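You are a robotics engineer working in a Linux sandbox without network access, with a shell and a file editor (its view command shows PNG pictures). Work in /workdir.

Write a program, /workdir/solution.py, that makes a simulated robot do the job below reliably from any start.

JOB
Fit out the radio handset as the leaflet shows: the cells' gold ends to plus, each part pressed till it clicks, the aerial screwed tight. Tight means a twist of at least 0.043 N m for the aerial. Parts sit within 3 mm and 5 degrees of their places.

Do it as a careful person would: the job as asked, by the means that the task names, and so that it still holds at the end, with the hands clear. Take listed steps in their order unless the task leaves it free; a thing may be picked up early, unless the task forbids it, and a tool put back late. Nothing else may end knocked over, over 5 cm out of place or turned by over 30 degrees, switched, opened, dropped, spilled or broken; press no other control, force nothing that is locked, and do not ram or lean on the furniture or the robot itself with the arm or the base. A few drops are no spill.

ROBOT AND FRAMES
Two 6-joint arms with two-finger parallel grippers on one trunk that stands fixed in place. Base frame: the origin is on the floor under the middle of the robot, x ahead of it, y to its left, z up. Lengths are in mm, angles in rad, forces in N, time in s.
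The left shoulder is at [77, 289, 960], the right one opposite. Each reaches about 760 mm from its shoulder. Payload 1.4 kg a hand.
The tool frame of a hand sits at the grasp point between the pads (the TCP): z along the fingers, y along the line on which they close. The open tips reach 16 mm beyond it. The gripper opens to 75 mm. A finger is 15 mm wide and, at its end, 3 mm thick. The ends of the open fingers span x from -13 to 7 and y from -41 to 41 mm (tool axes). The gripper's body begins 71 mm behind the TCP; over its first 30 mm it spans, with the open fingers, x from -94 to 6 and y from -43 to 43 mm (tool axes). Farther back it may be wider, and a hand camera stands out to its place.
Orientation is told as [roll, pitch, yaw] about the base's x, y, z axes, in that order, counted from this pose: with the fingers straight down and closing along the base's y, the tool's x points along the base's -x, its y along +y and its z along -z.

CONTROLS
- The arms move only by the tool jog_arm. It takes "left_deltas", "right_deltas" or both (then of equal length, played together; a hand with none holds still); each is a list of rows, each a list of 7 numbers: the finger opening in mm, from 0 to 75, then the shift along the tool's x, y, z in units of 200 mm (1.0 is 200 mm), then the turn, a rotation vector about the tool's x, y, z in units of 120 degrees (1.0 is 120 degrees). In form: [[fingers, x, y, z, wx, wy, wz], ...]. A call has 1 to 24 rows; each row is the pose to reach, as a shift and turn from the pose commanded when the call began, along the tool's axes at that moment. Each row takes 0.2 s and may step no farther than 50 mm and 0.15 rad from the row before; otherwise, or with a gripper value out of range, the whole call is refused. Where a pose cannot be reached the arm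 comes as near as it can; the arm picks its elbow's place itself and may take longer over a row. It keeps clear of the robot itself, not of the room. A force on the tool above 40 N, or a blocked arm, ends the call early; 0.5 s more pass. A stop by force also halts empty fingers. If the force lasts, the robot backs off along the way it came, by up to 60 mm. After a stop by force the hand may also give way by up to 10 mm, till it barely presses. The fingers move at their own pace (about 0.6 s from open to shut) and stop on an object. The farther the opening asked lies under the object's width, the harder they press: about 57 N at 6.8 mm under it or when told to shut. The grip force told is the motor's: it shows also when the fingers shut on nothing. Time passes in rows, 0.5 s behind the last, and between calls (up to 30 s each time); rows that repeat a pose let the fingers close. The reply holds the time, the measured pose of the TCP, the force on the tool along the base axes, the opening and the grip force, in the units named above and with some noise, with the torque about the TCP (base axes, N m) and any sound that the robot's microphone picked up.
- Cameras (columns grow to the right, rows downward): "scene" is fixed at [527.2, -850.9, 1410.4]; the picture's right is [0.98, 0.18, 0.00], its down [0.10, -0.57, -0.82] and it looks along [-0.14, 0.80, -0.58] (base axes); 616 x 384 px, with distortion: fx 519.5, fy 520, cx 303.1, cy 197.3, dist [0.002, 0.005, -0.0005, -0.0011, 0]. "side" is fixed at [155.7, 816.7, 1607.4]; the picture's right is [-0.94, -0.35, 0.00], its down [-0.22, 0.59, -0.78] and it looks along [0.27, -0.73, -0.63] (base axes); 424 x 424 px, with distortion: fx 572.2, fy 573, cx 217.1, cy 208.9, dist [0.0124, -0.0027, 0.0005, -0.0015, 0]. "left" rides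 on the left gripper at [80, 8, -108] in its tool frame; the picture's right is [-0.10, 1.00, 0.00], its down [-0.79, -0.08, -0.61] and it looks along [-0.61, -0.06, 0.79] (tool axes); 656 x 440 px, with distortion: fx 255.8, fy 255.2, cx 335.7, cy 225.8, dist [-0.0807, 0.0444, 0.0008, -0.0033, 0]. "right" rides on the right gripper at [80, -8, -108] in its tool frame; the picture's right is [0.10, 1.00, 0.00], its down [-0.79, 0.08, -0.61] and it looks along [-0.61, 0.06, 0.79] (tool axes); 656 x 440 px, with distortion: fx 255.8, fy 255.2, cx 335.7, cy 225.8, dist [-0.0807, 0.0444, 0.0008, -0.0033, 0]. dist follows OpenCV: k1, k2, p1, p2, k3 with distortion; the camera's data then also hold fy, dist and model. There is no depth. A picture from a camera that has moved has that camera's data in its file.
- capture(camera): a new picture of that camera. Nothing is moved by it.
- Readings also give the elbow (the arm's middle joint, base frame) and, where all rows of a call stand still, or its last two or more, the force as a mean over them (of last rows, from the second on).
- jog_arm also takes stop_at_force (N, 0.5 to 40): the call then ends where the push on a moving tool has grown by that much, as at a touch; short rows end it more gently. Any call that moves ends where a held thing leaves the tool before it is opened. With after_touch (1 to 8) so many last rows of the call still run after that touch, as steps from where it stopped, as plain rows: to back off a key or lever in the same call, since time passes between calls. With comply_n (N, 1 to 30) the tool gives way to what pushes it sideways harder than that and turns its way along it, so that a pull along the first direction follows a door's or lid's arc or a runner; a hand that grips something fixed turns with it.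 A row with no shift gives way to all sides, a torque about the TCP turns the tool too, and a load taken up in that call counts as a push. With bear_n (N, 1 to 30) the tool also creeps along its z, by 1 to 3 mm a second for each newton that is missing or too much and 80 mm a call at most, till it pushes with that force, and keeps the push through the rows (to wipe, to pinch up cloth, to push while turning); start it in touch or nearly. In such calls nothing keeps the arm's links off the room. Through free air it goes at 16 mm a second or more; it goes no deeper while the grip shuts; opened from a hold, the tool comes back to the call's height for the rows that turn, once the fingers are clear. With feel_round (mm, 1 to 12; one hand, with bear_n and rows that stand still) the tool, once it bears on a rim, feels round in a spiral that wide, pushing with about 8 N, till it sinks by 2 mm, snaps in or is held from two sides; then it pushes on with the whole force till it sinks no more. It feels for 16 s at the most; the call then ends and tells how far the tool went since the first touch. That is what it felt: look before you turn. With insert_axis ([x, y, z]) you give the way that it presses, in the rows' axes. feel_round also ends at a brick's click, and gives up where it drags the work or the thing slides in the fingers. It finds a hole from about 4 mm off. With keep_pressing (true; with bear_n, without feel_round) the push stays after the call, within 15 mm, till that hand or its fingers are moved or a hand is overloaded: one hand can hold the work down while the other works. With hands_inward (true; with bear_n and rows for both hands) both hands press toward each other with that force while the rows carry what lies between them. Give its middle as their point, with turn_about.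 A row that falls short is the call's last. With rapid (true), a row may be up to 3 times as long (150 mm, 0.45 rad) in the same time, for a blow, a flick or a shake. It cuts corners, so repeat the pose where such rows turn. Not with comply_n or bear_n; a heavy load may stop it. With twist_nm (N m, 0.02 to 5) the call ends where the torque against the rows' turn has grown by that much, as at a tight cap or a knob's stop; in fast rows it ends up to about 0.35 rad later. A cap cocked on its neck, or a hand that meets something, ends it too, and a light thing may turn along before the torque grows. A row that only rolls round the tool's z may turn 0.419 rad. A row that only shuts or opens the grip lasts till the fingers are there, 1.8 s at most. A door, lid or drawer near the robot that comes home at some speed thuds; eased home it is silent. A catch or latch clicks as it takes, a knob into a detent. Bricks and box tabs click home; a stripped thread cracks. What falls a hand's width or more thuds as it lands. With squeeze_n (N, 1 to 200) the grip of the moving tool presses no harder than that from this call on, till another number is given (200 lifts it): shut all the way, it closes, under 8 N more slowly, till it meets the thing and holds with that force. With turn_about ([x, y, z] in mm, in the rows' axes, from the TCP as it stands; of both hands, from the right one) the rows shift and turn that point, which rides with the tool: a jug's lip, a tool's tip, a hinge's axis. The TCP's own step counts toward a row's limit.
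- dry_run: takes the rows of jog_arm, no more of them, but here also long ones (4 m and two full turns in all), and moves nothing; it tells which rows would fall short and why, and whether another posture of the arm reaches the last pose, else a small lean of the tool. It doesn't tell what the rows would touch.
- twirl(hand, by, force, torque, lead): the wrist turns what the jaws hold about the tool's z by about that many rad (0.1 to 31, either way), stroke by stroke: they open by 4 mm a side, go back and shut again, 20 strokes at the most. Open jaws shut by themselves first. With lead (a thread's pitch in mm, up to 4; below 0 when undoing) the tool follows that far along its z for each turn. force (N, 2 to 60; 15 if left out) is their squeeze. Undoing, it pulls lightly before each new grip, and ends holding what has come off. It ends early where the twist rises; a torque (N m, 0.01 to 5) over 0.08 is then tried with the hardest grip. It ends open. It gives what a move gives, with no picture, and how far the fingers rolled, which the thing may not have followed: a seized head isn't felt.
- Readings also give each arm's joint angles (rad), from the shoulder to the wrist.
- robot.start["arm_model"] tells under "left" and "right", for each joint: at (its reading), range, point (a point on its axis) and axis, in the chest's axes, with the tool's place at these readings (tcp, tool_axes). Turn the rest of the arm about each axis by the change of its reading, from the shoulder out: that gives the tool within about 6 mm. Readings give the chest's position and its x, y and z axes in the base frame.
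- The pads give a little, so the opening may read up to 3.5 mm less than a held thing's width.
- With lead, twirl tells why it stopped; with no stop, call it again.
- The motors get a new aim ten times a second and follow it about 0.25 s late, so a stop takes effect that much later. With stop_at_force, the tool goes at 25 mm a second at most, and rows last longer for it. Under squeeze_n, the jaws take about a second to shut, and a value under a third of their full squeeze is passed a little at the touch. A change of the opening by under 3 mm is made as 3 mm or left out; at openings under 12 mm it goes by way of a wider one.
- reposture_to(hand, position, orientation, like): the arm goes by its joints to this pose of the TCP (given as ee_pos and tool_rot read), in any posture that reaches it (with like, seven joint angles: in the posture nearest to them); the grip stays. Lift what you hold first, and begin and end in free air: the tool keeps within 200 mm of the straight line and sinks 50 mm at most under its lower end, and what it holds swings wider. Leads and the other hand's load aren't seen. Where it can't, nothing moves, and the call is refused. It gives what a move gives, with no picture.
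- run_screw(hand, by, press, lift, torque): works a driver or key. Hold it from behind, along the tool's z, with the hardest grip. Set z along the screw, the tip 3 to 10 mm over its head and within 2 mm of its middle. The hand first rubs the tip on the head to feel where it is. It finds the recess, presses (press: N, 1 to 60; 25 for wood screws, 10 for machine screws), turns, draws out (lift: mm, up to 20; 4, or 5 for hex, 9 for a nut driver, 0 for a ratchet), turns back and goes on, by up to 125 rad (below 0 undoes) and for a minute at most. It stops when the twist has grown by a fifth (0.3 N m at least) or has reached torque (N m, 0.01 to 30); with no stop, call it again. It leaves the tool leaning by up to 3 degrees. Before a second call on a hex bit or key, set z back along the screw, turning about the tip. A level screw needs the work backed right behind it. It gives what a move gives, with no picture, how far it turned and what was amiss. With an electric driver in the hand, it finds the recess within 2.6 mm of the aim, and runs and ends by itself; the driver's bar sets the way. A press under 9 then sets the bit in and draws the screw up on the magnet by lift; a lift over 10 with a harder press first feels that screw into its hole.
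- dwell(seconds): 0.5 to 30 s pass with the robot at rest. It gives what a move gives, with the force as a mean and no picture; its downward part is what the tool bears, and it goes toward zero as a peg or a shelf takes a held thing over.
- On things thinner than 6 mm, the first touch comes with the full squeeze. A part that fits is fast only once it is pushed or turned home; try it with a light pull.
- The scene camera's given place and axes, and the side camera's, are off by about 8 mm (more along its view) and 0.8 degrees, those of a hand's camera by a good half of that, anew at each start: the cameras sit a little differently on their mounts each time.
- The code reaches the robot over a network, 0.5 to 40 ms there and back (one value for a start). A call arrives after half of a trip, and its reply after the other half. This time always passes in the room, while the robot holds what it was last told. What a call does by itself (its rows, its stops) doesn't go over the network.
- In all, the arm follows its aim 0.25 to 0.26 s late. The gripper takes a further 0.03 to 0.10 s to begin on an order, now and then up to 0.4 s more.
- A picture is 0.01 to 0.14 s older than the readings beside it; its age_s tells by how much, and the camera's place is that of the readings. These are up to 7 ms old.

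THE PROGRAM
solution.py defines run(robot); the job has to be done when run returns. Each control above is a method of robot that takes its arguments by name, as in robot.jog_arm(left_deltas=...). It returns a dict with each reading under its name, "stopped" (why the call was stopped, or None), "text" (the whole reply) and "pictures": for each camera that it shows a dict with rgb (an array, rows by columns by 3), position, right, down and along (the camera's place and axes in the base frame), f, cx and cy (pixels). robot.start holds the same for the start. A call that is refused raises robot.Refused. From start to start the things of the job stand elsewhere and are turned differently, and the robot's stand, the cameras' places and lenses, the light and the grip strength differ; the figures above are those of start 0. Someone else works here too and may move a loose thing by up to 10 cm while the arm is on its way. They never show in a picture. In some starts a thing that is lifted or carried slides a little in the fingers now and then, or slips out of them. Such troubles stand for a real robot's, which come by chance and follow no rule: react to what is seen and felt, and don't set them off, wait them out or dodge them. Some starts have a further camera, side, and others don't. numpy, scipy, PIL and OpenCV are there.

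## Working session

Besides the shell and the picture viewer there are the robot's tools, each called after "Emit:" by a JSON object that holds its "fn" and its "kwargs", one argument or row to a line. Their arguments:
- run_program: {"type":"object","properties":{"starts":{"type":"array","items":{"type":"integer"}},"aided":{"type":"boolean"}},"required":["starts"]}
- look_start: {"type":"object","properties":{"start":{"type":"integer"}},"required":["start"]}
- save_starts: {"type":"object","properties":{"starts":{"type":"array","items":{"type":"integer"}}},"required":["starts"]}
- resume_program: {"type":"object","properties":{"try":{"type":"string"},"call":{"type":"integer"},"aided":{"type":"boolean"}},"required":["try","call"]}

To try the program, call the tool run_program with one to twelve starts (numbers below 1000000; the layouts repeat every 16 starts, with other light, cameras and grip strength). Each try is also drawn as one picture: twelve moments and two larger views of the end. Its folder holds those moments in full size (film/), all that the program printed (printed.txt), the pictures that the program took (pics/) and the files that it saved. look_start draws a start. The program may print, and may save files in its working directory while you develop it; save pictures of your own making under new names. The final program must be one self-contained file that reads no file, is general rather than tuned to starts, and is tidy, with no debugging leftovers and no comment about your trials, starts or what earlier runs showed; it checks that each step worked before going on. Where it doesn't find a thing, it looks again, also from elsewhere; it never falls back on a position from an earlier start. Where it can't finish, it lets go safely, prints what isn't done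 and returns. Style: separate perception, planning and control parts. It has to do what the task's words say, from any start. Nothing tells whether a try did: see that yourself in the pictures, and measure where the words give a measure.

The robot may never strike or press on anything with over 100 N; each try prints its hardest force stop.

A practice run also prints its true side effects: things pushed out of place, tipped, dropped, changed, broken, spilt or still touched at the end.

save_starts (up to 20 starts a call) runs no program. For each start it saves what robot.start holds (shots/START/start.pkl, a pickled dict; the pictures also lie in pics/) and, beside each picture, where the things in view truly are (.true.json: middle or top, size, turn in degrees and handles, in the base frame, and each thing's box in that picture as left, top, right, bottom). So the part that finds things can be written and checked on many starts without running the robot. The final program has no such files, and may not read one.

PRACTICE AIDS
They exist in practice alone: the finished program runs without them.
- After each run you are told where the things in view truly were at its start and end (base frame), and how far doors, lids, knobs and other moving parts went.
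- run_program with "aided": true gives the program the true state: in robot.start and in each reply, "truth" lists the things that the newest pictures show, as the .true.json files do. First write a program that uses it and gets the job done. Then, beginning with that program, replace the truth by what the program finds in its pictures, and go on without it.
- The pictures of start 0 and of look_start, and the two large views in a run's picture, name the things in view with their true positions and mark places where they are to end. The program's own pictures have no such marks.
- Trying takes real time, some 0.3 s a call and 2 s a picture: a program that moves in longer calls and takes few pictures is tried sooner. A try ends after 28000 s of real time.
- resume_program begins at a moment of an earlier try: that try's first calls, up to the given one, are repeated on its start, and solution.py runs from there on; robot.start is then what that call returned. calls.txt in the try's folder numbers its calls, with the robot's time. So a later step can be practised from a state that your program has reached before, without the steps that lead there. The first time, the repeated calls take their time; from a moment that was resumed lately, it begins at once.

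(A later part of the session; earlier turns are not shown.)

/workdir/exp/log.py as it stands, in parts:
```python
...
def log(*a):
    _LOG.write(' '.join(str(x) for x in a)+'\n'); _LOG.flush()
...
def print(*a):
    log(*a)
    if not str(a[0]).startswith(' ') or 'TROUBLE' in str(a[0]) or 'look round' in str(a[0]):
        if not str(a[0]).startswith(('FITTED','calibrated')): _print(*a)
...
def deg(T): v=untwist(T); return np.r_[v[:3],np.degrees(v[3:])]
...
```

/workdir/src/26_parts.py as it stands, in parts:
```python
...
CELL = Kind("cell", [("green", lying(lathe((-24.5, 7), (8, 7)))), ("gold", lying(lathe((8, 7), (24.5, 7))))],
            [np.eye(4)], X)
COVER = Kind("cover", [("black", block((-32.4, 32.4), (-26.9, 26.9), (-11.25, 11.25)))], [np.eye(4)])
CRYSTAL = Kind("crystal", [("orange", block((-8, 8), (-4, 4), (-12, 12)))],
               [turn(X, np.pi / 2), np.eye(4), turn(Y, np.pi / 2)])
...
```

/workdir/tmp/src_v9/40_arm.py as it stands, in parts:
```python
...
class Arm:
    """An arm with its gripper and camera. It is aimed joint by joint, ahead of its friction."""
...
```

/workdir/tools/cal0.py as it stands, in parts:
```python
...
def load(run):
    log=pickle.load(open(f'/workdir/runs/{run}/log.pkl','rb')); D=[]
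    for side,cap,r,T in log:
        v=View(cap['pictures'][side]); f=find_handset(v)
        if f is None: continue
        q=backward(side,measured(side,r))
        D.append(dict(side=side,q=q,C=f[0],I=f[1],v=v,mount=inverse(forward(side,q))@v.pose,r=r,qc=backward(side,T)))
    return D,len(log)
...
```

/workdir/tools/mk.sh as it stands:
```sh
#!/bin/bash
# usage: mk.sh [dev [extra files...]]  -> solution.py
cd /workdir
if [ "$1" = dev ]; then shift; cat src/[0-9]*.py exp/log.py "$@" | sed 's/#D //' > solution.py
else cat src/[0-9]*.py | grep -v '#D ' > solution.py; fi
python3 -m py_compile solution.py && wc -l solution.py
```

```bash
cd /workdir && grep -v 'held False\|handset moved\|path\| trim \|fits\|\[d' runs/058_start314/log.txt | cut -c1-140; tools/mk.sh; cp -r src tmp/src_v10; awk 'length>120{print length": "$0}' solution.py; grep -n "#D\|log(\|snap(" solution.py | head
```

```text
  @227 
  take crystal left cost 13.2 lean 49 skew 0.0 opening 36 [668.6  16.7 741.3]
    part [-3.3  2.9 -0.1  0.1  0.1 -0.3]
    part [ 2.7 -1.8 -1.4  0.1  0.1  0.2]
    part [ 1.4 -1.0 -0.7  0.1  0.1  0.5]
    part [-0.0  0.2  0.1  0.1  0.1  0.2]
    width 14.9 of 16.0 [-0.1  0.0  0.5  0.2 -0.3 -0.0]
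  @247 
  deliver crystal relay lean -41 [401.8 -18.3 768.2] cost 9
  @257 
  take crystal right cost 1.3 lean 8 skew 0.0 opening 36 [411.0  -9.8 749.5]
    part [ 1.3 -1.2 -0.0  0.1 -0.1 -0.2]
    part [-0.0  0.1 -0.1  0.0 -0.1 -1.5]
    width 14.9 of 16.0 [-0.8 -0.9  0.5 -0.1 -0.1 -1.6]
  @270 
  deliver crystal seat lean 6 [ 516.6 -156.8  798.5] cost 1
    trimmed [-1.1 -2.1 14.3] [0.8 0.2 0.1] [-3.3 -1.2  0.2] w 14.9 
    lowered [-0.0  0.7  5.7] [ 1.6 -0.3 -0.0] [-5.1 -2.4  0.5] w 14.9 
    sunk [ 0.9 -0.8  0.6] [ 1.5 -0.0  0.2] [0.4 0.5 2.7] w 14.9 
    try [0.0 0.0] sight [ 0.1 -1.0] height 0.6
    10 [ 1.2 -0.9 -0.8] [ 1.5 -0.1  0.3] [0.7 0.0 8.1] w 14.9 
    16 [ 1.1 -0.5 -2.4] [ 1.6 -0.1  0.3] [ 4.4  1.8 16.5] w 14.9 snap
FITTED crystal clock 558.4
2491 solution.py
478:        if (np.abs(np.log(radii / RING_RADIUS)) > 0.45).any():
```

Emit:
{"fn": "run_program", "kwargs": {
  "starts": [400,401,402,403,404,405,406,407,408,409]
}}

```text
start 400: the program ran to its end; ended at 983 s after 481 calls; force stops 0; side effects: none; picture: runs/059_start400/film.png
truly, at the start (base frame, mm): radio handset middle [512.0, -40.0, 767.0], turned -15.0 degrees; green cell middle [528.0, -178.0, 747.0], turned 19.0 degrees; green cell middle [544.0, -258.0, 747.0], turned -81.0 degrees; cell cover middle [456.0, 128.0, 752.0], turned 62.0 degrees; crystal middle [372.0, -50.0, 744.0], turned 130.0 degrees; red stick knob middle [329.0, 32.0, 750.0], turned 69.0 degrees; blue stick knob middle [362.0, 156.0, 750.0], turned 93.0 degrees; aerial middle [482.0, -198.0, 798.0], turned -77.0 degrees; yellow two-by-two sloped brick middle [405.0, -465.0, 752.0], turned 87.0 degrees; black two-by-two sloped brick middle [405.0, -375.0, 752.0], turned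 94.0 degrees; red two-by-two sloped brick middle [480.0, -465.0, 752.0], turned 92.0 degrees; toy wheel middle [485.0, -561.0, 754.0], turned to 0.0 degrees (shut 0.0, open 360.0); black two-by-two sloped brick middle [480.0, -375.0, 752.0], turned 97.0 degrees; toy wheel middle [485.0, -659.0, 754.0], turned to 0.0 degrees (shut 0.0, open 360.0); dark grey wheeled base middle [525.0, -610.0, 758.0], turned -90.0 degrees; grey two-by-four building plate middle [555.0, -465.0, 745.0], turned -82.0 degrees
truly, at the end (base frame, mm): radio handset middle [509.0, -40.0, 767.0], turned -16.0 degrees; green cell middle [508.0, -46.0, 781.0], turned -18.0 degrees; green cell middle [500.0, -75.0, 782.0], turned -19.0 degrees; cell cover middle [504.0, -60.0, 782.0], turned -16.0 degrees; crystal middle [482.0, 10.0, 782.0], turned 164.0 degrees; red stick knob middle [450.0, -32.0, 794.0], turned 71.0 degrees; blue stick knob middle [565.0, -64.0, 794.0], turned 61.0 degrees; aerial middle [520.0, -2.0, 825.0], turned -42.0 degrees; black two-by-two sloped brick middle [405.0, -375.0, 752.0], turned 94.0 degrees; cell holder middle [429.0, -210.0, 750.0], turned -77.0 degrees; black two-by-two sloped brick middle [480.0, -375.0, 752.0], turned 97.0 degrees; yellow two-by-two sloped brick middle [405.0, -465.0, 752.0], turned 87.0 degrees; red two-by-two sloped brick middle [480.0, -465.0, 752.0], turned 92.0 degrees; red two-by-two sloped brick middle [555.0, -375.0, 752.0], turned -90.0 degrees; grey two-by-four building plate middle [555.0, -465.0, 745.0], turned -82.0 degrees; toy wheel middle [485.0, -561.0, 754.0], turned to 0.0 degrees (shut 0.0, open 360.0)
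truly, parts that move: toy wheel turns from 0 (shut) to 360 (open) degrees: 0 at the start, 0 to 0 on the way, 0 at the end; toy wheel turns from 0 (shut) to 360 (open) degrees: 0 at the start, 0 to 0 on the way, 0 at the end; toy wheel turns from 0 (shut) to 360 (open) degrees: 0 at the start, 0 to 0 on the way, 0 at the end
The handset is fitted out.

start 401: the program ran to its end; ended at 1207 s after 581 calls; force stops 4, the hardest at 40 N; side effects: none; picture: runs/059_start401/film.png
truly, at the start (base frame, mm): radio handset middle [522.0, 122.0, 767.0], turned -148.0 degrees; green cell middle [470.0, -12.0, 752.0], turned -93.0 degrees; green cell middle [447.0, -125.0, 747.0], turned 16.0 degrees; cell cover middle [352.0, 49.0, 752.0], turned 43.0 degrees; crystal middle [346.0, 222.0, 744.0], turned -102.0 degrees; red stick knob middle [389.0, 289.0, 750.0], turned 104.0 degrees; blue stick knob middle [544.0, 309.0, 750.0], turned 7.0 degrees; aerial middle [492.0, -62.0, 798.0], turned -90.0 degrees; yellow two-by-two sloped brick middle [405.0, -315.0, 752.0], turned 87.0 degrees; toy wheel middle [485.0, -411.0, 754.0], turned to 0.0 degrees (shut 0.0, open 360.0); red two-by-two sloped brick middle [480.0, -315.0, 752.0], turned 92.0 degrees; black two-by-two sloped brick middle [405.0, -225.0, 752.0], turned 94.0 degrees; toy wheel middle [485.0, -509.0, 754.0], turned to 0.0 degrees (shut 0.0, open 360.0); dark grey wheeled base middle [525.0, -460.0, 758.0], turned -90.0 degrees; black two-by-two sloped brick middle [480.0, -225.0, 752.0], turned 97.0 degrees; toy wheel middle [565.0, -411.0, 754.0], turned to 0.0 degrees (shut 0.0, open 360.0)
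truly, at the end (base frame, mm): radio handset middle [520.0, 123.0, 767.0], turned -148.0 degrees; green cell middle [501.0, 154.0, 782.0], turned -146.0 degrees; green cell middle [517.0, 128.0, 781.0], turned -147.0 degrees; cell cover middle [509.0, 141.0, 782.0], turned 32.0 degrees; crystal middle [576.0, 109.0, 782.0], turned -148.0 degrees; red stick knob middle [567.0, 161.0, 794.0], turned 49.0 degrees; blue stick knob middle [465.0, 98.0, 794.0], turned -19.0 degrees; aerial middle [541.0, 89.0, 825.0], turned -22.0 degrees; yellow two-by-two sloped brick middle [405.0, -315.0, 752.0], turned 87.0 degrees; black two-by-two sloped brick middle [405.0, -225.0, 752.0], turned 94.0 degrees; red two-by-two sloped brick middle [480.0, -315.0, 752.0], turned 92.0 degrees; black two-by-two sloped brick middle [480.0, -225.0, 752.0], turned 97.0 degrees; toy wheel middle [485.0, -411.0, 754.0], turned to 0.0 degrees (shut 0.0, open 360.0); dark grey wheeled base middle [525.0, -460.0, 758.0], turned -90.0 degrees; grey two-by-four building plate middle [555.0, -315.0, 745.0], turned -82.0 degrees; red two-by-two sloped brick middle [555.0, -225.0, 752.0], turned -90.0 degrees
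truly, parts that move: toy wheel turns from 0 (shut) to 360 (open) degrees: 0 at the start, 0 to 0 on the way, 0 at the end; toy wheel turns from 0 (shut) to 360 (open) degrees: 0 at the start, 0 to 0 on the way, 0 at the end; toy wheel turns from 0 (shut) to 360 (open) degrees: 0 at the start, 0 to 0 on the way, 0 at the end; toy wheel turns from 0 (shut) to 360 (open) degrees: 0 at the start, 0 to 0 on the way, 0 at the end
The handset is fitted out.

start 402: the program ran to its end; ended at 1102 s after 544 calls; force stops 0; side effects: none; picture: runs/059_start402/film.png
truly, at the start (base frame, mm): radio handset middle [477.0, -79.0, 767.0], turned 149.0 degrees; green cell middle [627.0, 7.0, 747.0], turned -23.0 degrees; green cell middle [354.0, 1.0, 747.0], turned -66.0 degrees; cell cover middle [548.0, 58.0, 752.0], turned -26.0 degrees; crystal middle [421.0, 90.0, 744.0], turned -153.0 degrees; red stick knob middle [446.0, 167.0, 750.0], turned 113.0 degrees; blue stick knob middle [361.0, 63.0, 750.0], turned -59.0 degrees; aerial middle [689.0, -168.0, 798.0], turned -49.0 degrees; cell holder middle [650.0, -203.0, 750.0], turned -49.0 degrees
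truly, at the end (base frame, mm): radio handset middle [476.0, -79.0, 767.0], turned 150.0 degrees; green cell middle [494.0, -48.0, 781.0], turned 147.0 degrees; green cell middle [479.0, -74.0, 782.0], turned 148.0 degrees; cell cover middle [487.0, -61.0, 782.0], turned -31.0 degrees; crystal middle [490.0, -134.0, 782.0], turned 150.0 degrees; red stick knob middle [532.0, -102.0, 794.0], turned 64.0 degrees; blue stick knob middle [428.0, -41.0, 794.0], turned -34.0 degrees; aerial middle [456.0, -113.0, 825.0], turned -18.0 degrees
truly, parts that move: toy wheel turns from 0 (shut) to 360 (open) degrees: 0 at the start, 0 to 0 on the way, 0 at the end
The handset is fitted out.

start 403: the program ran to its end; ended at 1299 s after 667 calls; force stops 0; side effects: none; picture: runs/059_start403/film.png
truly, at the start (base frame, mm): radio handset middle [481.0, 114.0, 767.0], turned 8.0 degrees; green cell middle [631.0, -17.0, 747.0], turned 33.0 degrees; green cell middle [500.0, -134.0, 747.0], turned -143.0 degrees; cell cover middle [609.0, 294.0, 752.0], turned 11.0 degrees; crystal middle [394.0, 237.0, 744.0], turned 71.0 degrees; red stick knob middle [559.0, 220.0, 750.0], turned 79.0 degrees; blue stick knob middle [655.0, 172.0, 750.0], turned 148.0 degrees; aerial middle [523.0, -34.0, 798.0], turned -77.0 degrees; yellow two-by-two sloped brick middle [455.0, -315.0, 752.0], turned 87.0 degrees; toy wheel middle [535.0, -411.0, 754.0], turned to 0.0 degrees (shut 0.0, open 360.0); black two-by-two sloped brick middle [455.0, -225.0, 752.0], turned 94.0 degrees; toy wheel middle [535.0, -509.0, 754.0], turned to 0.0 degrees (shut 0.0, open 360.0); red two-by-two sloped brick middle [530.0, -315.0, 752.0], turned 92.0 degrees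; dark grey wheeled base middle [575.0, -460.0, 758.0], turned -90.0 degrees; black two-by-four brick middle [530.0, -605.0, 752.0], turned -96.0 degrees; black two-by-two sloped brick middle [530.0, -225.0, 752.0], turned 97.0 degrees
truly, at the end (base frame, mm): radio handset middle [484.0, 112.0, 767.0], turned 8.0 degrees; green cell middle [489.0, 77.0, 781.0], turned 8.0 degrees; green cell middle [485.0, 107.0, 781.0], turned 7.0 degrees; cell cover middle [487.0, 92.0, 782.0], turned 8.0 degrees; crystal middle [438.0, 148.0, 782.0], turned -173.0 degrees; red stick knob middle [425.0, 96.0, 794.0], turned 71.0 degrees; blue stick knob middle [544.0, 113.0, 794.0], turned 129.0 degrees; aerial middle [478.0, 152.0, 825.0], turned -6.0 degrees; yellow two-by-two sloped brick middle [455.0, -315.0, 752.0], turned 87.0 degrees; black two-by-two sloped brick middle [455.0, -225.0, 752.0], turned 94.0 degrees; red two-by-two sloped brick middle [530.0, -315.0, 752.0], turned 92.0 degrees; black two-by-two sloped brick middle [530.0, -225.0, 752.0], turned 97.0 degrees; toy wheel middle [535.0, -411.0, 754.0], turned to 0.0 degrees (shut 0.0, open 360.0); dark grey wheeled base middle [575.0, -460.0, 758.0], turned -90.0 degrees; toy wheel middle [535.0, -509.0, 754.0], turned to 0.0 degrees (shut 0.0, open 360.0); grey two-by-four building plate middle [605.0, -315.0, 745.0], turned -82.0 degrees
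truly, parts that move: toy wheel turns from 0 (shut) to 360 (open) degrees: 0 at the start, 0 to 0 on the way, 0 at the end; toy wheel turns from 0 (shut) to 360 (open) degrees: 0 at the start, 0 to 0 on the way, 0 at the end; toy wheel turns from 0 (shut) to 360 (open) degrees: 0 at the start, 0 to 0 on the way, 0 at the end
The handset is fitted out.

start 404: the program ran to its end; ended at 974 s after 478 calls; force stops 0; side effects: none; picture: runs/059_start404/film.png
truly, at the start (base frame, mm): radio handset middle [479.0, -11.0, 767.0], turned 2.0 degrees; green cell middle [612.0, -224.0, 747.0], turned 29.0 degrees; green cell middle [464.0, -132.0, 747.0], turned -8.0 degrees; cell cover middle [570.0, 140.0, 752.0], turned 147.0 degrees; crystal middle [433.0, 95.0, 744.0], turned 85.0 degrees; red stick knob middle [495.0, 205.0, 750.0], turned 173.0 degrees; blue stick knob middle [660.0, 227.0, 750.0], turned -169.0 degrees; aerial middle [527.0, -192.0, 798.0], turned -97.0 degrees; yellow two-by-two sloped brick middle [455.0, -415.0, 752.0], turned 87.0 degrees; black two-by-two sloped brick middle [455.0, -325.0, 752.0], turned 94.0 degrees; red two-by-two sloped brick middle [530.0, -415.0, 752.0], turned 92.0 degrees; toy wheel middle [535.0, -511.0, 754.0], turned to 0.0 degrees (shut 0.0, open 360.0); black two-by-two sloped brick middle [530.0, -325.0, 752.0], turned 97.0 degrees; dark grey wheeled base middle [575.0, -560.0, 758.0], turned -90.0 degrees; cell holder middle [475.0, -186.0, 750.0], turned -97.0 degrees; grey two-by-four building plate middle [605.0, -415.0, 745.0], turned -82.0 degrees
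truly, at the end (base frame, mm): radio handset middle [480.0, -15.0, 767.0], turned 1.0 degrees; green cell middle [480.0, -51.0, 781.0], turned 3.0 degrees; green cell middle [480.0, -21.0, 781.0], turned 0.0 degrees; cell cover middle [480.0, -36.0, 782.0], turned -179.0 degrees; crystal middle [439.0, 25.0, 782.0], turned 1.0 degrees; red stick knob middle [420.0, -24.0, 794.0], turned 169.0 degrees; blue stick knob middle [540.0, -22.0, 794.0], turned 169.0 degrees; aerial middle [479.0, 25.0, 825.0], turned 3.0 degrees; black two-by-two sloped brick middle [455.0, -325.0, 752.0], turned 94.0 degrees; yellow two-by-two sloped brick middle [455.0, -415.0, 752.0], turned 87.0 degrees; cell holder middle [473.0, -193.0, 750.0], turned -93.0 degrees; black two-by-two sloped brick middle [530.0, -325.0, 752.0], turned 97.0 degrees; red two-by-two sloped brick middle [530.0, -415.0, 752.0], turned 92.0 degrees; red two-by-two sloped brick middle [605.0, -325.0, 752.0], turned -90.0 degrees; toy wheel middle [535.0, -511.0, 754.0], turned to 0.0 degrees (shut 0.0, open 360.0)
truly, parts that move: toy wheel turns from 0 (shut) to 360 (open) degrees: 0 at the start, 0 to 0 on the way, 0 at the end
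The handset is fitted out.

start 405: the program ran to its end; ended at 1065 s after 519 calls; force stops 0; side effects: none; picture: runs/059_start405/film.png
truly, at the start (base frame, mm): radio handset middle [522.0, -74.0, 767.0], turned 138.0 degrees; green cell middle [580.0, -223.0, 747.0], turned 60.0 degrees; green cell middle [495.0, 74.0, 747.0], turned 86.0 degrees; cell cover middle [351.0, -141.0, 752.0], turned -96.0 degrees; crystal middle [367.0, 20.0, 744.0], turned -94.0 degrees; red stick knob middle [351.0, -52.0, 750.0], turned 26.0 degrees; blue stick knob middle [434.0, 84.0, 750.0], turned 114.0 degrees; aerial middle [497.0, -245.0, 798.0], turned -76.0 degrees; black two-by-two sloped brick middle [405.0, -425.0, 752.0], turned 94.0 degrees; yellow two-by-two sloped brick middle [405.0, -515.0, 752.0], turned 87.0 degrees; black two-by-two sloped brick middle [480.0, -425.0, 752.0], turned 97.0 degrees; red two-by-two sloped brick middle [480.0, -515.0, 752.0], turned 92.0 degrees; cell holder middle [446.0, -258.0, 750.0], turned -76.0 degrees; red two-by-two sloped brick middle [555.0, -425.0, 752.0], turned -90.0 degrees; grey two-by-four building plate middle [555.0, -515.0, 745.0], turned -82.0 degrees; dark grey wheeled base middle [525.0, -660.0, 758.0], turned -90.0 degrees
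truly, at the end (base frame, mm): radio handset middle [521.0, -75.0, 767.0], turned 139.0 degrees; green cell middle [545.0, -47.0, 781.0], turned 141.0 degrees; green cell middle [525.0, -70.0, 781.0], turned 138.0 degrees; cell cover middle [535.0, -59.0, 782.0], turned -41.0 degrees; crystal middle [524.0, -132.0, 782.0], turned 138.0 degrees; red stick knob middle [571.0, -108.0, 794.0], turned 53.0 degrees; blue stick knob middle [481.0, -29.0, 794.0], turned 88.0 degrees; aerial middle [495.0, -105.0, 825.0], turned -8.0 degrees; black two-by-two sloped brick middle [405.0, -425.0, 752.0], turned 94.0 degrees; cell holder middle [445.0, -258.0, 750.0], turned -76.0 degrees; black two-by-two sloped brick middle [480.0, -425.0, 752.0], turned 97.0 degrees; yellow two-by-two sloped brick middle [405.0, -515.0, 752.0], turned 87.0 degrees; red two-by-two sloped brick middle [555.0, -425.0, 752.0], turned -90.0 degrees; red two-by-two sloped brick middle [480.0, -515.0, 752.0], turned 92.0 degrees
The handset is fitted out.

start 406: the program ran to its end; ended at 1491 s after 737 calls; force stops 0; side effects: none; picture: runs/059_start406/film.png
truly, at the start (base frame, mm): radio handset middle [530.0, 129.0, 767.0], turned 90.0 degrees; green cell middle [696.0, -34.0, 747.0], turned -13.0 degrees; green cell middle [519.0, -234.0, 747.0], turned 137.0 degrees; cell cover middle [680.0, 84.0, 752.0], turned 71.0 degrees; crystal middle [442.0, 65.0, 744.0], turned -10.0 degrees; red stick knob middle [435.0, 198.0, 750.0], turned 172.0 degrees; blue stick knob middle [491.0, -165.0, 750.0], turned 108.0 degrees; aerial middle [591.0, -49.0, 798.0], turned -81.0 degrees; black two-by-two sloped brick middle [505.0, -325.0, 752.0], turned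 94.0 degrees; cell holder middle [539.0, -57.0, 750.0], turned -81.0 degrees; yellow two-by-two sloped brick middle [505.0, -415.0, 752.0], turned 87.0 degrees; black two-by-two sloped brick middle [580.0, -325.0, 752.0], turned 97.0 degrees
truly, at the end (base frame, mm): radio handset middle [529.0, 126.0, 767.0], turned 94.0 degrees; green cell middle [565.0, 128.0, 781.0], turned 93.0 degrees; green cell middle [535.0, 126.0, 782.0], turned 98.0 degrees; cell cover middle [550.0, 127.0, 782.0], turned 95.0 degrees; crystal middle [491.0, 83.0, 782.0], turned -86.0 degrees; red stick knob middle [542.0, 66.0, 794.0], turned -5.0 degrees; blue stick knob middle [532.0, 186.0, 794.0], turned 141.0 degrees; aerial middle [489.0, 123.0, 825.0], turned -8.0 degrees; black two-by-two sloped brick middle [505.0, -325.0, 752.0], turned 94.0 degrees; yellow two-by-two sloped brick middle [505.0, -415.0, 752.0], turned 87.0 degrees; black two-by-two sloped brick middle [580.0, -325.0, 752.0], turned 97.0 degrees; red two-by-two sloped brick middle [580.0, -415.0, 752.0], turned 92.0 degrees
truly, parts that move: toy wheel turns from 0 (shut) to 360 (open) degrees: 0 at the start, 0 to 0 on the way, 0 at the end
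The handset is fitted out.

start 407: the program ran to its end; ended at 1222 s after 575 calls; force stops 0; side effects: none; picture: runs/059_start407/film.png
truly, at the start (base frame, mm): radio handset middle [473.0, 34.0, 767.0], turned -89.0 degrees; green cell middle [571.0, -97.0, 747.0], turned 107.0 degrees; green cell middle [590.0, -185.0, 747.0], turned 145.0 degrees; cell cover middle [594.0, 117.0, 752.0], turned -159.0 degrees; crystal middle [519.0, 188.0, 744.0], turned -29.0 degrees; red stick knob middle [392.0, 255.0, 750.0], turned -147.0 degrees; blue stick knob middle [430.0, 161.0, 750.0], turned -45.0 degrees; aerial middle [525.0, -133.0, 798.0], turned -90.0 degrees; yellow two-by-two sloped brick middle [455.0, -365.0, 752.0], turned 87.0 degrees; black two-by-two sloped brick middle [455.0, -275.0, 752.0], turned 94.0 degrees; toy wheel middle [535.0, -461.0, 754.0], turned to 0.0 degrees (shut 0.0, open 360.0); red two-by-two sloped brick middle [530.0, -365.0, 752.0], turned 92.0 degrees; toy wheel middle [535.0, -559.0, 754.0], turned to 0.0 degrees (shut 0.0, open 360.0); dark grey wheeled base middle [575.0, -510.0, 758.0], turned -90.0 degrees; black two-by-two sloped brick middle [530.0, -275.0, 752.0], turned 97.0 degrees; black two-by-four brick middle [530.0, -655.0, 752.0], turned -96.0 degrees
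truly, at the end (base frame, mm): radio handset middle [471.0, 35.0, 767.0], turned -87.0 degrees; green cell middle [465.0, 35.0, 781.0], turned -86.0 degrees; green cell middle [435.0, 34.0, 781.0], turned -86.0 degrees; cell cover middle [450.0, 34.0, 782.0], turned 93.0 degrees; crystal middle [510.0, 78.0, 782.0], turned 92.0 degrees; red stick knob middle [460.0, 95.0, 794.0], turned 42.0 degrees; blue stick knob middle [467.0, -25.0, 794.0], turned -39.0 degrees; aerial middle [511.0, 38.0, 825.0], turned -13.0 degrees; black two-by-two sloped brick middle [455.0, -275.0, 752.0], turned 94.0 degrees; yellow two-by-two sloped brick middle [455.0, -365.0, 752.0], turned 87.0 degrees; black two-by-two sloped brick middle [530.0, -275.0, 752.0], turned 97.0 degrees; red two-by-two sloped brick middle [530.0, -365.0, 752.0], turned 92.0 degrees; cell holder middle [471.0, -133.0, 750.0], turned -90.0 degrees; toy wheel middle [535.0, -461.0, 754.0], turned to 0.0 degrees (shut 0.0, open 360.0); red two-by-two sloped brick middle [605.0, -275.0, 752.0], turned -90.0 degrees; grey two-by-four building plate middle [605.0, -365.0, 745.0], turned -82.0 degrees
truly, parts that move: toy wheel turns from 0 (shut) to 360 (open) degrees: 0 at the start, 0 to 0 on the way, 0 at the end; toy wheel turns from 0 (shut) to 360 (open) degrees: 0 at the start, 0 to 0 on the way, 0 at the end; toy wheel turns from 0 (shut) to 360 (open) degrees: 0 at the start, 0 to 0 on the way, 0 at the end
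The handset is fitted out.

start 408: the program ran to its end; ended at 1056 s after 509 calls; force stops 0; side effects: none; picture: runs/059_start408/film.png
truly, at the start (base frame, mm): radio handset middle [433.0, 53.0, 767.0], turned -86.0 degrees; green cell middle [618.0, 7.0, 747.0], turned 82.0 degrees; green cell middle [599.0, 83.0, 747.0], turned -134.0 degrees; cell cover middle [386.0, 208.0, 752.0], turned 85.0 degrees; crystal middle [485.0, 185.0, 744.0], turned 42.0 degrees; red stick knob middle [549.0, -35.0, 750.0], turned -169.0 degrees; blue stick knob middle [523.0, 110.0, 750.0], turned -114.0 degrees; aerial middle [471.0, -90.0, 798.0], turned -90.0 degrees; cell holder middle [419.0, -90.0, 750.0], turned -90.0 degrees; black two-by-two sloped brick middle [405.0, -275.0, 752.0], turned 94.0 degrees; black two-by-two sloped brick middle [480.0, -275.0, 752.0], turned 97.0 degrees; yellow two-by-two sloped brick middle [405.0, -365.0, 752.0], turned 87.0 degrees; red two-by-two sloped brick middle [555.0, -275.0, 752.0], turned -90.0 degrees; red two-by-two sloped brick middle [480.0, -365.0, 752.0], turned 92.0 degrees; grey two-by-four building plate middle [555.0, -365.0, 745.0], turned -82.0 degrees; toy wheel middle [485.0, -461.0, 754.0], turned to 0.0 degrees (shut 0.0, open 360.0)
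truly, at the end (base frame, mm): radio handset middle [433.0, 52.0, 767.0], turned -87.0 degrees; green cell middle [397.0, 50.0, 781.0], turned -89.0 degrees; green cell middle [427.0, 52.0, 781.0], turned -89.0 degrees; cell cover middle [412.0, 51.0, 782.0], turned 92.0 degrees; crystal middle [472.0, 94.0, 782.0], turned -87.0 degrees; red stick knob middle [422.0, 111.0, 794.0], turned -139.0 degrees; blue stick knob middle [428.0, -8.0, 794.0], turned -125.0 degrees; aerial middle [473.0, 54.0, 825.0], turned -19.0 degrees; black two-by-two sloped brick middle [405.0, -275.0, 752.0], turned 94.0 degrees; yellow two-by-two sloped brick middle [405.0, -365.0, 752.0], turned 87.0 degrees; black two-by-two sloped brick middle [480.0, -275.0, 752.0], turned 97.0 degrees; red two-by-two sloped brick middle [480.0, -365.0, 752.0], turned 92.0 degrees; toy wheel middle [485.0, -461.0, 754.0], turned to 0.0 degrees (shut 0.0, open 360.0); red two-by-two sloped brick middle [555.0, -275.0, 752.0], turned -90.0 degrees; cell holder middle [417.0, -91.0, 750.0], turned -90.0 degrees; grey two-by-four building plate middle [555.0, -365.0, 745.0], turned -82.0 degrees
truly, parts that move: toy wheel turns from 0 (shut) to 360 (open) degrees: 0 at the start, 0 to 0 on the way, 0 at the end; toy wheel turns from 0 (shut) to 360 (open) degrees: 0 at the start, 0 to 0 on the way, 0 at the end; toy wheel turns from 0 (shut) to 360 (open) degrees: 0 at the start, 0 to 0 on the way, 0 at the end
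The handset is fitted out.

start 409: the program ran to its end; ended at 1136 s after 562 calls; force stops 0; side effects: none; picture: runs/059_start409/film.png
truly, at the start (base frame, mm): radio handset middle [490.0, -35.0, 767.0], turned -174.0 degrees; green cell middle [617.0, -245.0, 747.0], turned -139.0 degrees; green cell middle [413.0, -303.0, 747.0], turned 174.0 degrees; cell cover middle [612.0, 108.0, 752.0], turned 169.0 degrees; crystal middle [484.0, 147.0, 744.0], turned 34.0 degrees; red stick knob middle [398.0, 132.0, 750.0], turned -85.0 degrees; blue stick knob middle [507.0, 77.0, 750.0], turned -156.0 degrees; aerial middle [639.0, -173.0, 798.0], turned -89.0 degrees; cell holder middle [587.0, -174.0, 750.0], turned -89.0 degrees; black two-by-two sloped brick middle [455.0, -375.0, 752.0], turned 94.0 degrees; black two-by-two sloped brick middle [530.0, -375.0, 752.0], turned 97.0 degrees; yellow two-by-two sloped brick middle [455.0, -465.0, 752.0], turned 87.0 degrees; red two-by-two sloped brick middle [605.0, -375.0, 752.0], turned -90.0 degrees
truly, at the end (base frame, mm): radio handset middle [492.0, -36.0, 767.0], turned -173.0 degrees; green cell middle [488.0, 0.0, 781.0], turned -172.0 degrees; green cell middle [491.0, -30.0, 781.0], turned -174.0 degrees; cell cover middle [490.0, -15.0, 782.0], turned -173.0 degrees; crystal middle [537.0, -72.0, 782.0], turned 7.0 degrees; red stick knob middle [551.0, -21.0, 794.0], turned -36.0 degrees; blue stick knob middle [432.0, -35.0, 794.0], turned -177.0 degrees; aerial middle [497.0, -76.0, 825.0], turned -19.0 degrees; black two-by-two sloped brick middle [455.0, -375.0, 752.0], turned 94.0 degrees; yellow two-by-two sloped brick middle [455.0, -465.0, 752.0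], turned 87.0 degrees; black two-by-two sloped brick middle [530.0, -375.0, 752.0], turned 97.0 degrees; red two-by-two sloped brick middle [530.0, -465.0, 752.0], turned 92.0 degrees; red two-by-two sloped brick middle [605.0, -375.0, 752.0], turned -90.0 degrees
truly, parts that move: toy wheel turns from 0 (shut) to 360 (open) degrees: 0 at the start, 0 to 0 on the way, 0 at the end
The handset is fitted out.
```

```bash
cd /workdir && ls runs/059_start401 runs/059_start401/film; grep -n -i "stop\|force" runs/059_start401/calls.txt | cut -c1-260 | head; sed -n 1,3p runs/059_start401/calls.txt | cut -c1-200
```

```text
runs/059_start401:
calls.txt
film
film.png
pics
printed.txt
solution.py

runs/059_start401/film:
00_0s.png
01_39s.png
02_86s.png
03_124s.png
04_212s.png
05_301s.png
06_419s.png
07_575s.png
08_790s.png
09_928s.png
10_1086s.png
11_1207s.png
1 0.8 s reposture_to
2 3.3 s jog_arm
3 4.1 s reposture_to
```

View /workdir/runs/059_start401/film.png

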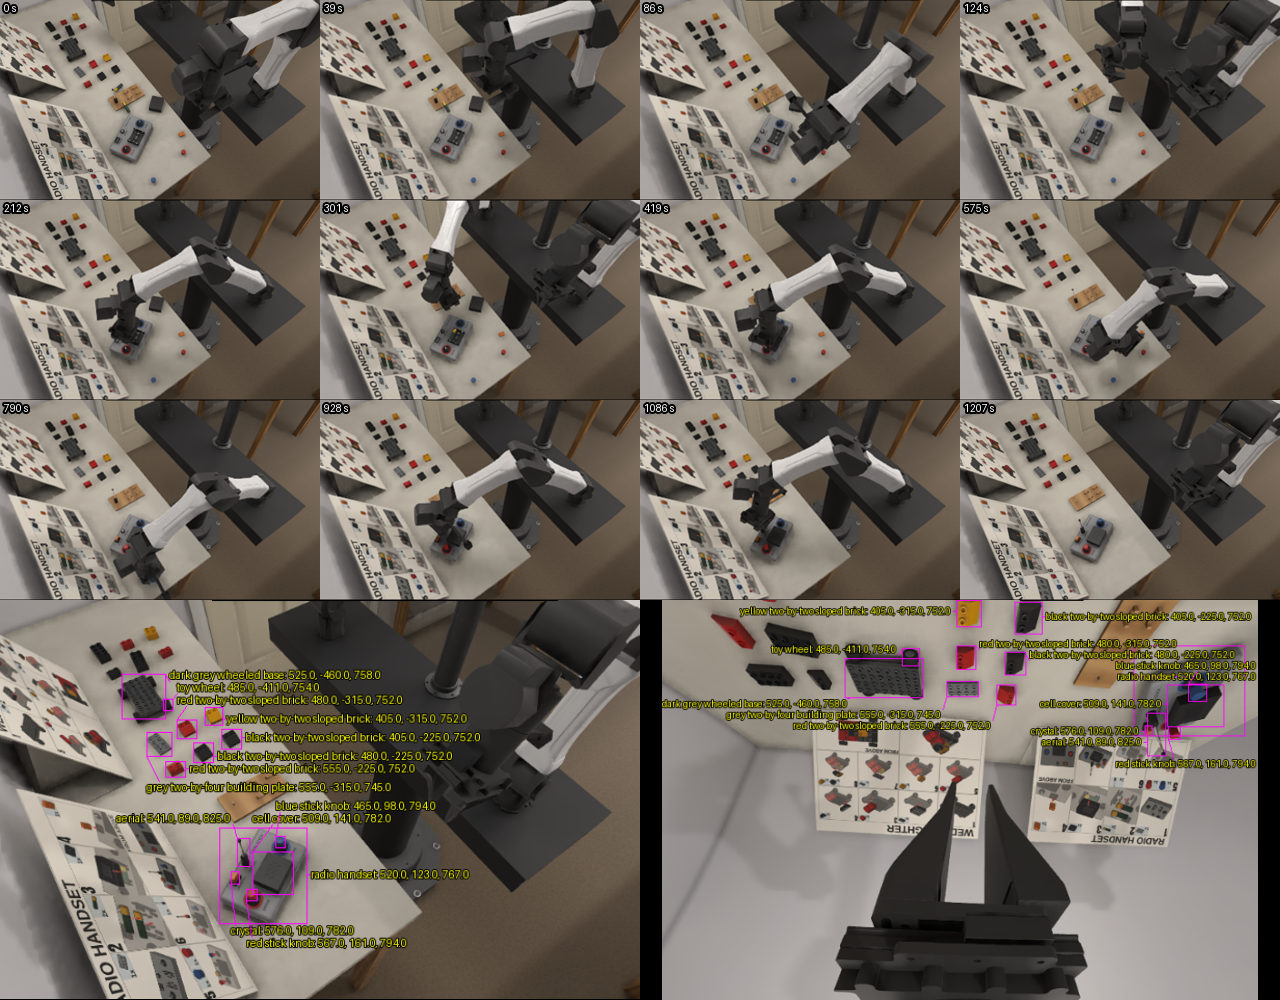

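```bash
cd /workdir && grep -n reposture runs/059_start401/calls.txt; ls runs/059_start401/pics | grep png | tr '\n' ' ' | cut -c1-1500; awk '{print $1,$2,substr($4,1,3)}' runs/059_start401/calls.txt | sed -n 68,260p | tr '\n' ';'
```

```text
1:1 0.8 s reposture_to
3:3 4.1 s reposture_to
218:218 464.0 s reposture_to
231:231 488.7 s reposture_to
243:243 511.6 s reposture_to
248:248 520.1 s reposture_to
265:265 549.4 s reposture_to
000_left.png 000_right.png 000_scene.png 000_side.png 009_right.png 011_right.png 013_right.png 016_right.png 018_right.png 020_right.png 027_left.png 029_left.png 032_left.png 034_left.png 036_left.png 039_left.png 045_left.png 048_left.png 050_left.png 053_left.png 055_left.png 058_left.png 060_left.png 063_left.png 073_right.png 076_right.png 078_right.png 081_right.png 083_right.png 086_right.png 088_right.png 090_right.png 098_left.png 105_left.png 107_left.png 110_left.png 115_left.png 119_left.png 129_left.png 159_right.png 165_right.png 169_right.png 171_right.png 176_right.png 190_left.png 206_left.png 211_left.png 214_left.png 216_left.png 221_left.png 241_left.png 248_left.png 259_left.png 264_left.png 273_left.png 278_left.png 286_left.png 293_left.png 298_left.png 301_left.png 310_left.png 313_left.png 319_left.png 324_left.png 327_left.png 330_left.png 341_left.png 347_left.png 353_left.png 356_left.png 358_left.png 360_left.png 363_left.png 377_left.png 380_left.png 393_left.png 399_left.png 402_left.png 404_left.png 410_left.png 431_left.png 437_left.png 441_left.png 444_left.png 446_left.png 449_left.png 474_left.png 477_left.png 480_left.png 491_left.png 495_left.png 512_left.png 514_left.png 523_left.png 530_left.png 537_left.png 547_left.png 555_left.png 564_left.png 572_left.png 580_left.png 588_left.png 596_left.png 603_left.png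 611_left.png 619_left.png 627_left.png 
68 124.2 cap;69 128.1 jog;70 128.2 cap;71 130.5 jog;72 130.5 cap;73 135.3 jog;74 167.4 jog;75 173.1 jog;76 176.7 jog;77 176.7 cap;78 178.7 jog;79 181.2 jog;80 183.7 jog;81 186.3 jog;82 188.8 jog;83 188.8 cap;84 191.4 jog;85 191.4 cap;86 192.8 jog;87 195.0 jog;88 195.0 cap;89 200.8 jog;90 206.2 jog;91 206.9 jog;92 206.9 cap;93 209.2 jog;94 211.7 jog;95 211.8 cap;96 214.4 jog;97 217.0 jog;98 219.9 jog;99 221.4 jog;100 222.6 jog;101 224.7 jog;102 227.1 jog;103 228.5 jog;104 228.5 cap;105 230.3 jog;106 232.9 jog;107 235.4 jog;108 236.3 jog;109 238.9 jog;110 241.4 jog;111 244.0 jog;112 246.5 jog;113 249.0 jog;114 251.6 jog;115 254.1 jog;116 256.7 jog;117 259.2 jog;118 261.8 jog;119 263.3 jog;120 264.2 jog;121 265.2 jog;122 266.5 jog;123 267.8 jog;124 269.2 jog;125 271.3 jog;126 277.0 jog;127 278.3 jog;128 283.9 jog;129 285.4 jog;130 285.4 cap;131 287.2 jog;132 289.7 jog;133 292.3 jog;134 294.8 jog;135 297.4 jog;136 297.4 cap;137 298.8 jog;138 300.9 jog;139 300.9 cap;140 304.8 jog;141 304.8 cap;142 307.4 jog;143 310.0 jog;144 312.6 jog;145 315.2 jog;146 315.2 cap;147 317.9 jog;148 323.2 jog;149 325.1 jog;150 327.3 jog;151 329.5 jog;152 331.6 jog;153 337.2 jog;154 339.5 jog;155 345.0 jog;156 345.9 jog;157 347.3 jog;158 347.4 cap;159 349.0 jog;160 351.5 jog;161 354.1 jog;162 356.6 jog;163 357.6 jog;164 360.1 jog;165 362.6 jog;166 364.2 jog;167 365.1 jog;168 366.1 jog;169 367.4 jog;170 368.7 jog;171 370.9 jog;172 375.3 jog;173 375.3 cap;174 377.3 jog;175 379.8 jog;176 382.4 jog;177 382.4 cap;178 383.8 jog;179 385.9 jog;180 385.9 cap;181 390.1 jog;182 390.1 cap;183 392.2 jog;184 394.7 jog;185 397.3 jog;186 397.3 cap;187 398.4 jog;188 400.9 jog;189 403.4 jog;190 406.0 jog;191 408.5 jog;192 411.1 jog;193 413.6 jog;194 416.1 jog;195 418.7 jog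;196 420.2 jog;197 422.8 jog;198 424.1 jog;199 425.4 jog;200 426.8 jog;201 428.1 jog;202 430.3 jog;203 436.8 jog;204 438.3 jog;205 438.3 cap;206 440.9 jog;207 443.5 jog;208 446.0 jog;209 448.6 jog;210 451.1 jog;211 451.1 cap;212 453.7 jog;213 456.2 jog;214 458.8 jog;215 461.0 jog;216 462.1 jog;217 463.2 jog;218 464.0 rep;219 467.3 jog;220 470.3 jog;221 470.3 cap;222 473.1 jog;223 475.6 jog;224 478.2 jog;225 480.7 jog;226 480.7 cap;227 483.3 jog;228 485.5 jog;229 486.8 jog;230 488.0 jog;231 488.7 rep;232 492.3 jog;233 495.8 jog;234 495.8 cap;235 498.6 jog;236 501.1 jog;237 503.7 jog;238 506.2 jog;239 506.3 cap;240 508.4 jog;241 509.8 jog;242 510.9 jog;243 511.6 rep;244 515.2 jog;245 518.5 jog;246 518.5 cap;247 519.3 jog;248 520.1 rep;249 522.6 jog;250 525.1 jog;251 527.7 jog;252 530.2 jog;253 530.3 cap;254 532.8 jog;255 535.4 jog;256 537.9 jog;257 540.5 jog;258 540.5 cap;259 543.1 jog;260 545.6 jog;
```

```bash
cd /workdir && python3 - <<'E'
import cv2,numpy as np,json
d='runs/059_start401/pics/'
ims=[]
for n in ('259','264','273','278','286','293','301','310','313','319','324','327'):
    im=cv2.imread(d+n+'_left.png'); j=json.load(open(d+n+'_left.json')); print(n,j['position'],j['along'])
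    im=cv2.resize(im[20:340,110:550],None,fx=.9,fy=.9); cv2.putText(im,n,(4,18),0,.6,(0,255,255),2); ims.append(im)
cv2.imwrite('tmp/a.png',np.vstack([np.hstack(ims[i:i+4]) for i in (0,4,8)]))
E
```

```text
259 [197.0, 213.4, 830.9] [0.9678, 0.0422, -0.2482]
264 [199.6, 215.9, 792.8] [0.9718, 0.0282, -0.234]
273 [217.5, 295.2, 829.2] [0.8294, -0.501, -0.2473]
278 [220.5, 290.8, 792.5] [0.8326, -0.5044, -0.2289]
286 [194.0, 256.9, 803.4] [0.9639, -0.2591, -0.0605]
293 [203.1, 254.1, 765.3] [0.9707, -0.2393, -0.0217]
301 [197.9, 255.8, 767.5] [0.9692, -0.2439, -0.0357]
310 [339.9, 225.3, 926.2] [0.1462, -0.0392, -0.9885]
313 [342.7, 224.5, 886.5] [0.1452, -0.0321, -0.9889]
319 [340.7, 223.2, 923.2] [0.1329, -0.0324, -0.9906]
324 [338.7, 225.2, 886.4] [0.1459, -0.0242, -0.989]
327 [338.7, 224.5, 918.4] [0.1392, -0.0253, -0.99]
```

View /workdir/tmp/a.png

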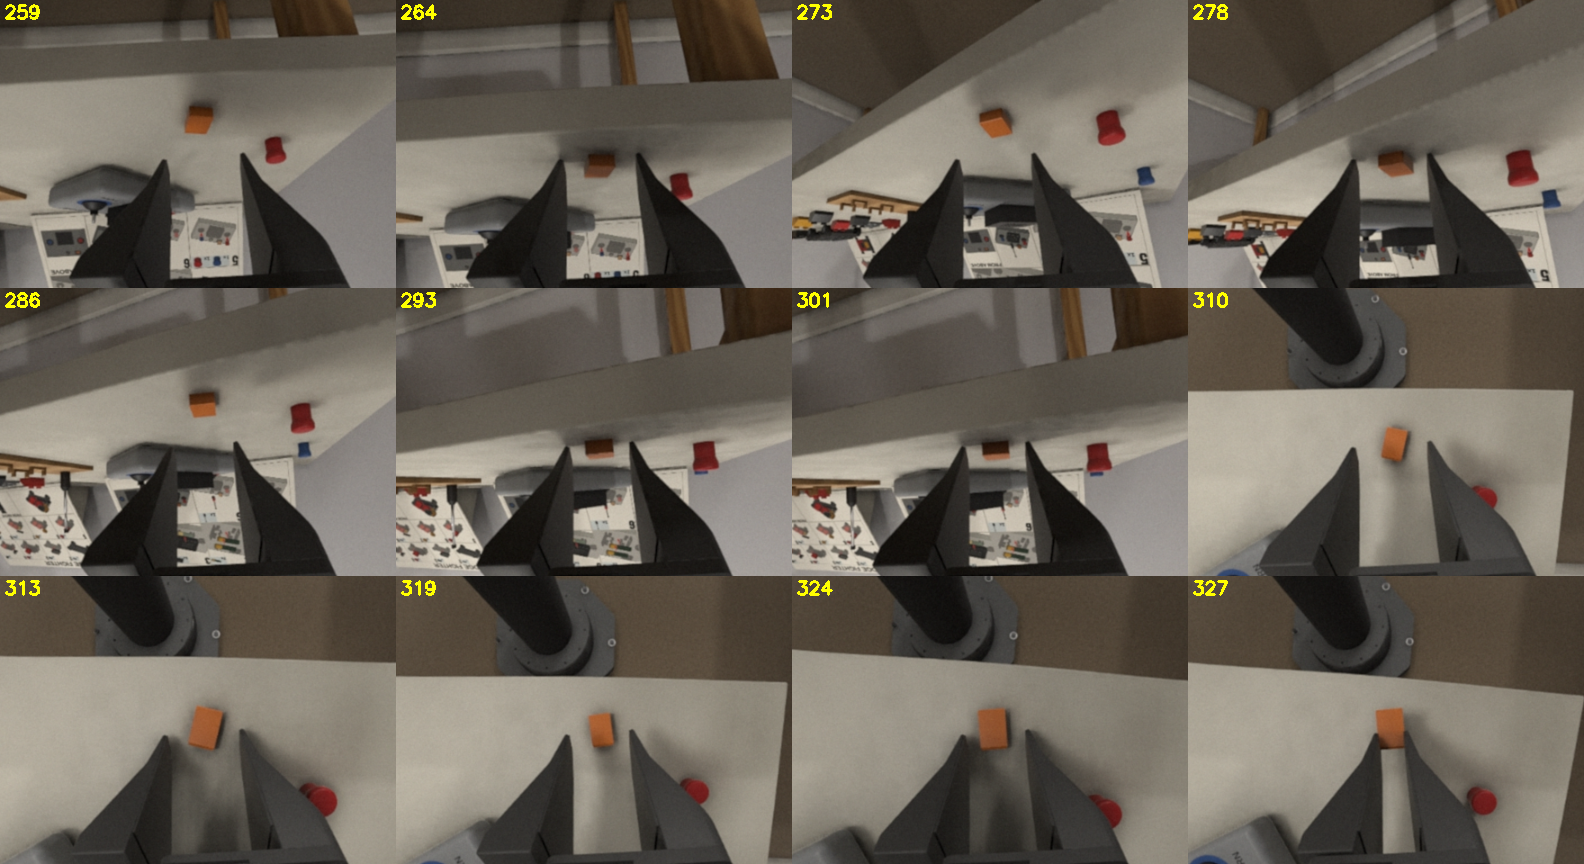

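```bash
cd /workdir && cat > tmp/h.py <<'E'
_fit=fit
def fit(bench,part):
    if part.kind in (CELL,COVER,CRYSTAL): _fit(bench,part)
_play=Arm.play
def play(self,*a,**k):
    try: return _play(self,*a,**k)
    except Trouble:
        log('   TEXT',self.reply['text']); log('   tool',deg(self.tool),''.join(__import__('traceback').format_stack()[-5:-1])); raise
Arm.play=play
E
tools/mk.sh dev tmp/h.py
```

```text
2626 solution.py
```

Emit:
{"fn": "run_program", "kwargs": {
  "starts": [401]
}}

```text
start 401: the program ran to its end; ended at 658 s after 328 calls; force stops 0; side effects: none; picture: runs/060_start401/film.png
truly, at the start (base frame, mm): radio handset middle [522.0, 122.0, 767.0], turned -148.0 degrees; green cell middle [470.0, -12.0, 752.0], turned -93.0 degrees; green cell middle [447.0, -125.0, 747.0], turned 16.0 degrees; cell cover middle [352.0, 49.0, 752.0], turned 43.0 degrees; crystal middle [346.0, 222.0, 744.0], turned -102.0 degrees; red stick knob middle [389.0, 289.0, 750.0], turned 104.0 degrees; blue stick knob middle [544.0, 309.0, 750.0], turned 7.0 degrees; aerial middle [492.0, -62.0, 798.0], turned -90.0 degrees; yellow two-by-two sloped brick middle [405.0, -315.0, 752.0], turned 87.0 degrees; toy wheel middle [485.0, -411.0, 754.0], turned to 0.0 degrees (shut 0.0, open 360.0); red two-by-two sloped brick middle [480.0, -315.0, 752.0], turned 92.0 degrees; black two-by-two sloped brick middle [405.0, -225.0, 752.0], turned 94.0 degrees; toy wheel middle [485.0, -509.0, 754.0], turned to 0.0 degrees (shut 0.0, open 360.0); dark grey wheeled base middle [525.0, -460.0, 758.0], turned -90.0 degrees; black two-by-two sloped brick middle [480.0, -225.0, 752.0], turned 97.0 degrees; toy wheel middle [565.0, -411.0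, 754.0], turned to 0.0 degrees (shut 0.0, open 360.0)
truly, at the end (base frame, mm): radio handset middle [520.0, 122.0, 767.0], turned -147.0 degrees; green cell middle [501.0, 152.0, 781.0], turned -147.0 degrees; green cell middle [517.0, 127.0, 781.0], turned -147.0 degrees; cell cover middle [509.0, 139.0, 782.0], turned 33.0 degrees; crystal middle [576.0, 109.0, 782.0], turned 32.0 degrees; red stick knob middle [389.0, 289.0, 750.0], turned 104.0 degrees; blue stick knob middle [544.0, 309.0, 750.0], turned 7.0 degrees; aerial middle [492.0, -62.0, 798.0], turned -90.0 degrees; yellow two-by-two sloped brick middle [405.0, -315.0, 752.0], turned 87.0 degrees; black two-by-two sloped brick middle [405.0, -225.0, 752.0], turned 94.0 degrees; red two-by-two sloped brick middle [480.0, -315.0, 752.0], turned 92.0 degrees; black two-by-two sloped brick middle [480.0, -225.0, 752.0], turned 97.0 degrees; toy wheel middle [485.0, -411.0, 754.0], turned to 0.0 degrees (shut 0.0, open 360.0); dark grey wheeled base middle [525.0, -460.0, 758.0], turned -90.0 degrees; grey two-by-four building plate middle [555.0, -315.0, 745.0], turned -82.0 degrees; red two-by-two sloped brick middle [555.0, -225.0, 752.0], turned -90.0 degrees
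truly, parts that move: toy wheel turns from 0 (shut) to 360 (open) degrees: 0 at the start, 0 to 0 on the way, 0 at the end; toy wheel turns from 0 (shut) to 360 (open) degrees: 0 at the start, 0 to 0 on the way, 0 at the end; toy wheel turns from 0 (shut) to 360 (open) degrees: 0 at the start, 0 to 0 on the way, 0 at the end; toy wheel turns from 0 (shut) to 360 (open) degrees: 0 at the start, 0 to 0 on the way, 0 at the end
Not fitted: red knob, blue knob, aerial
```

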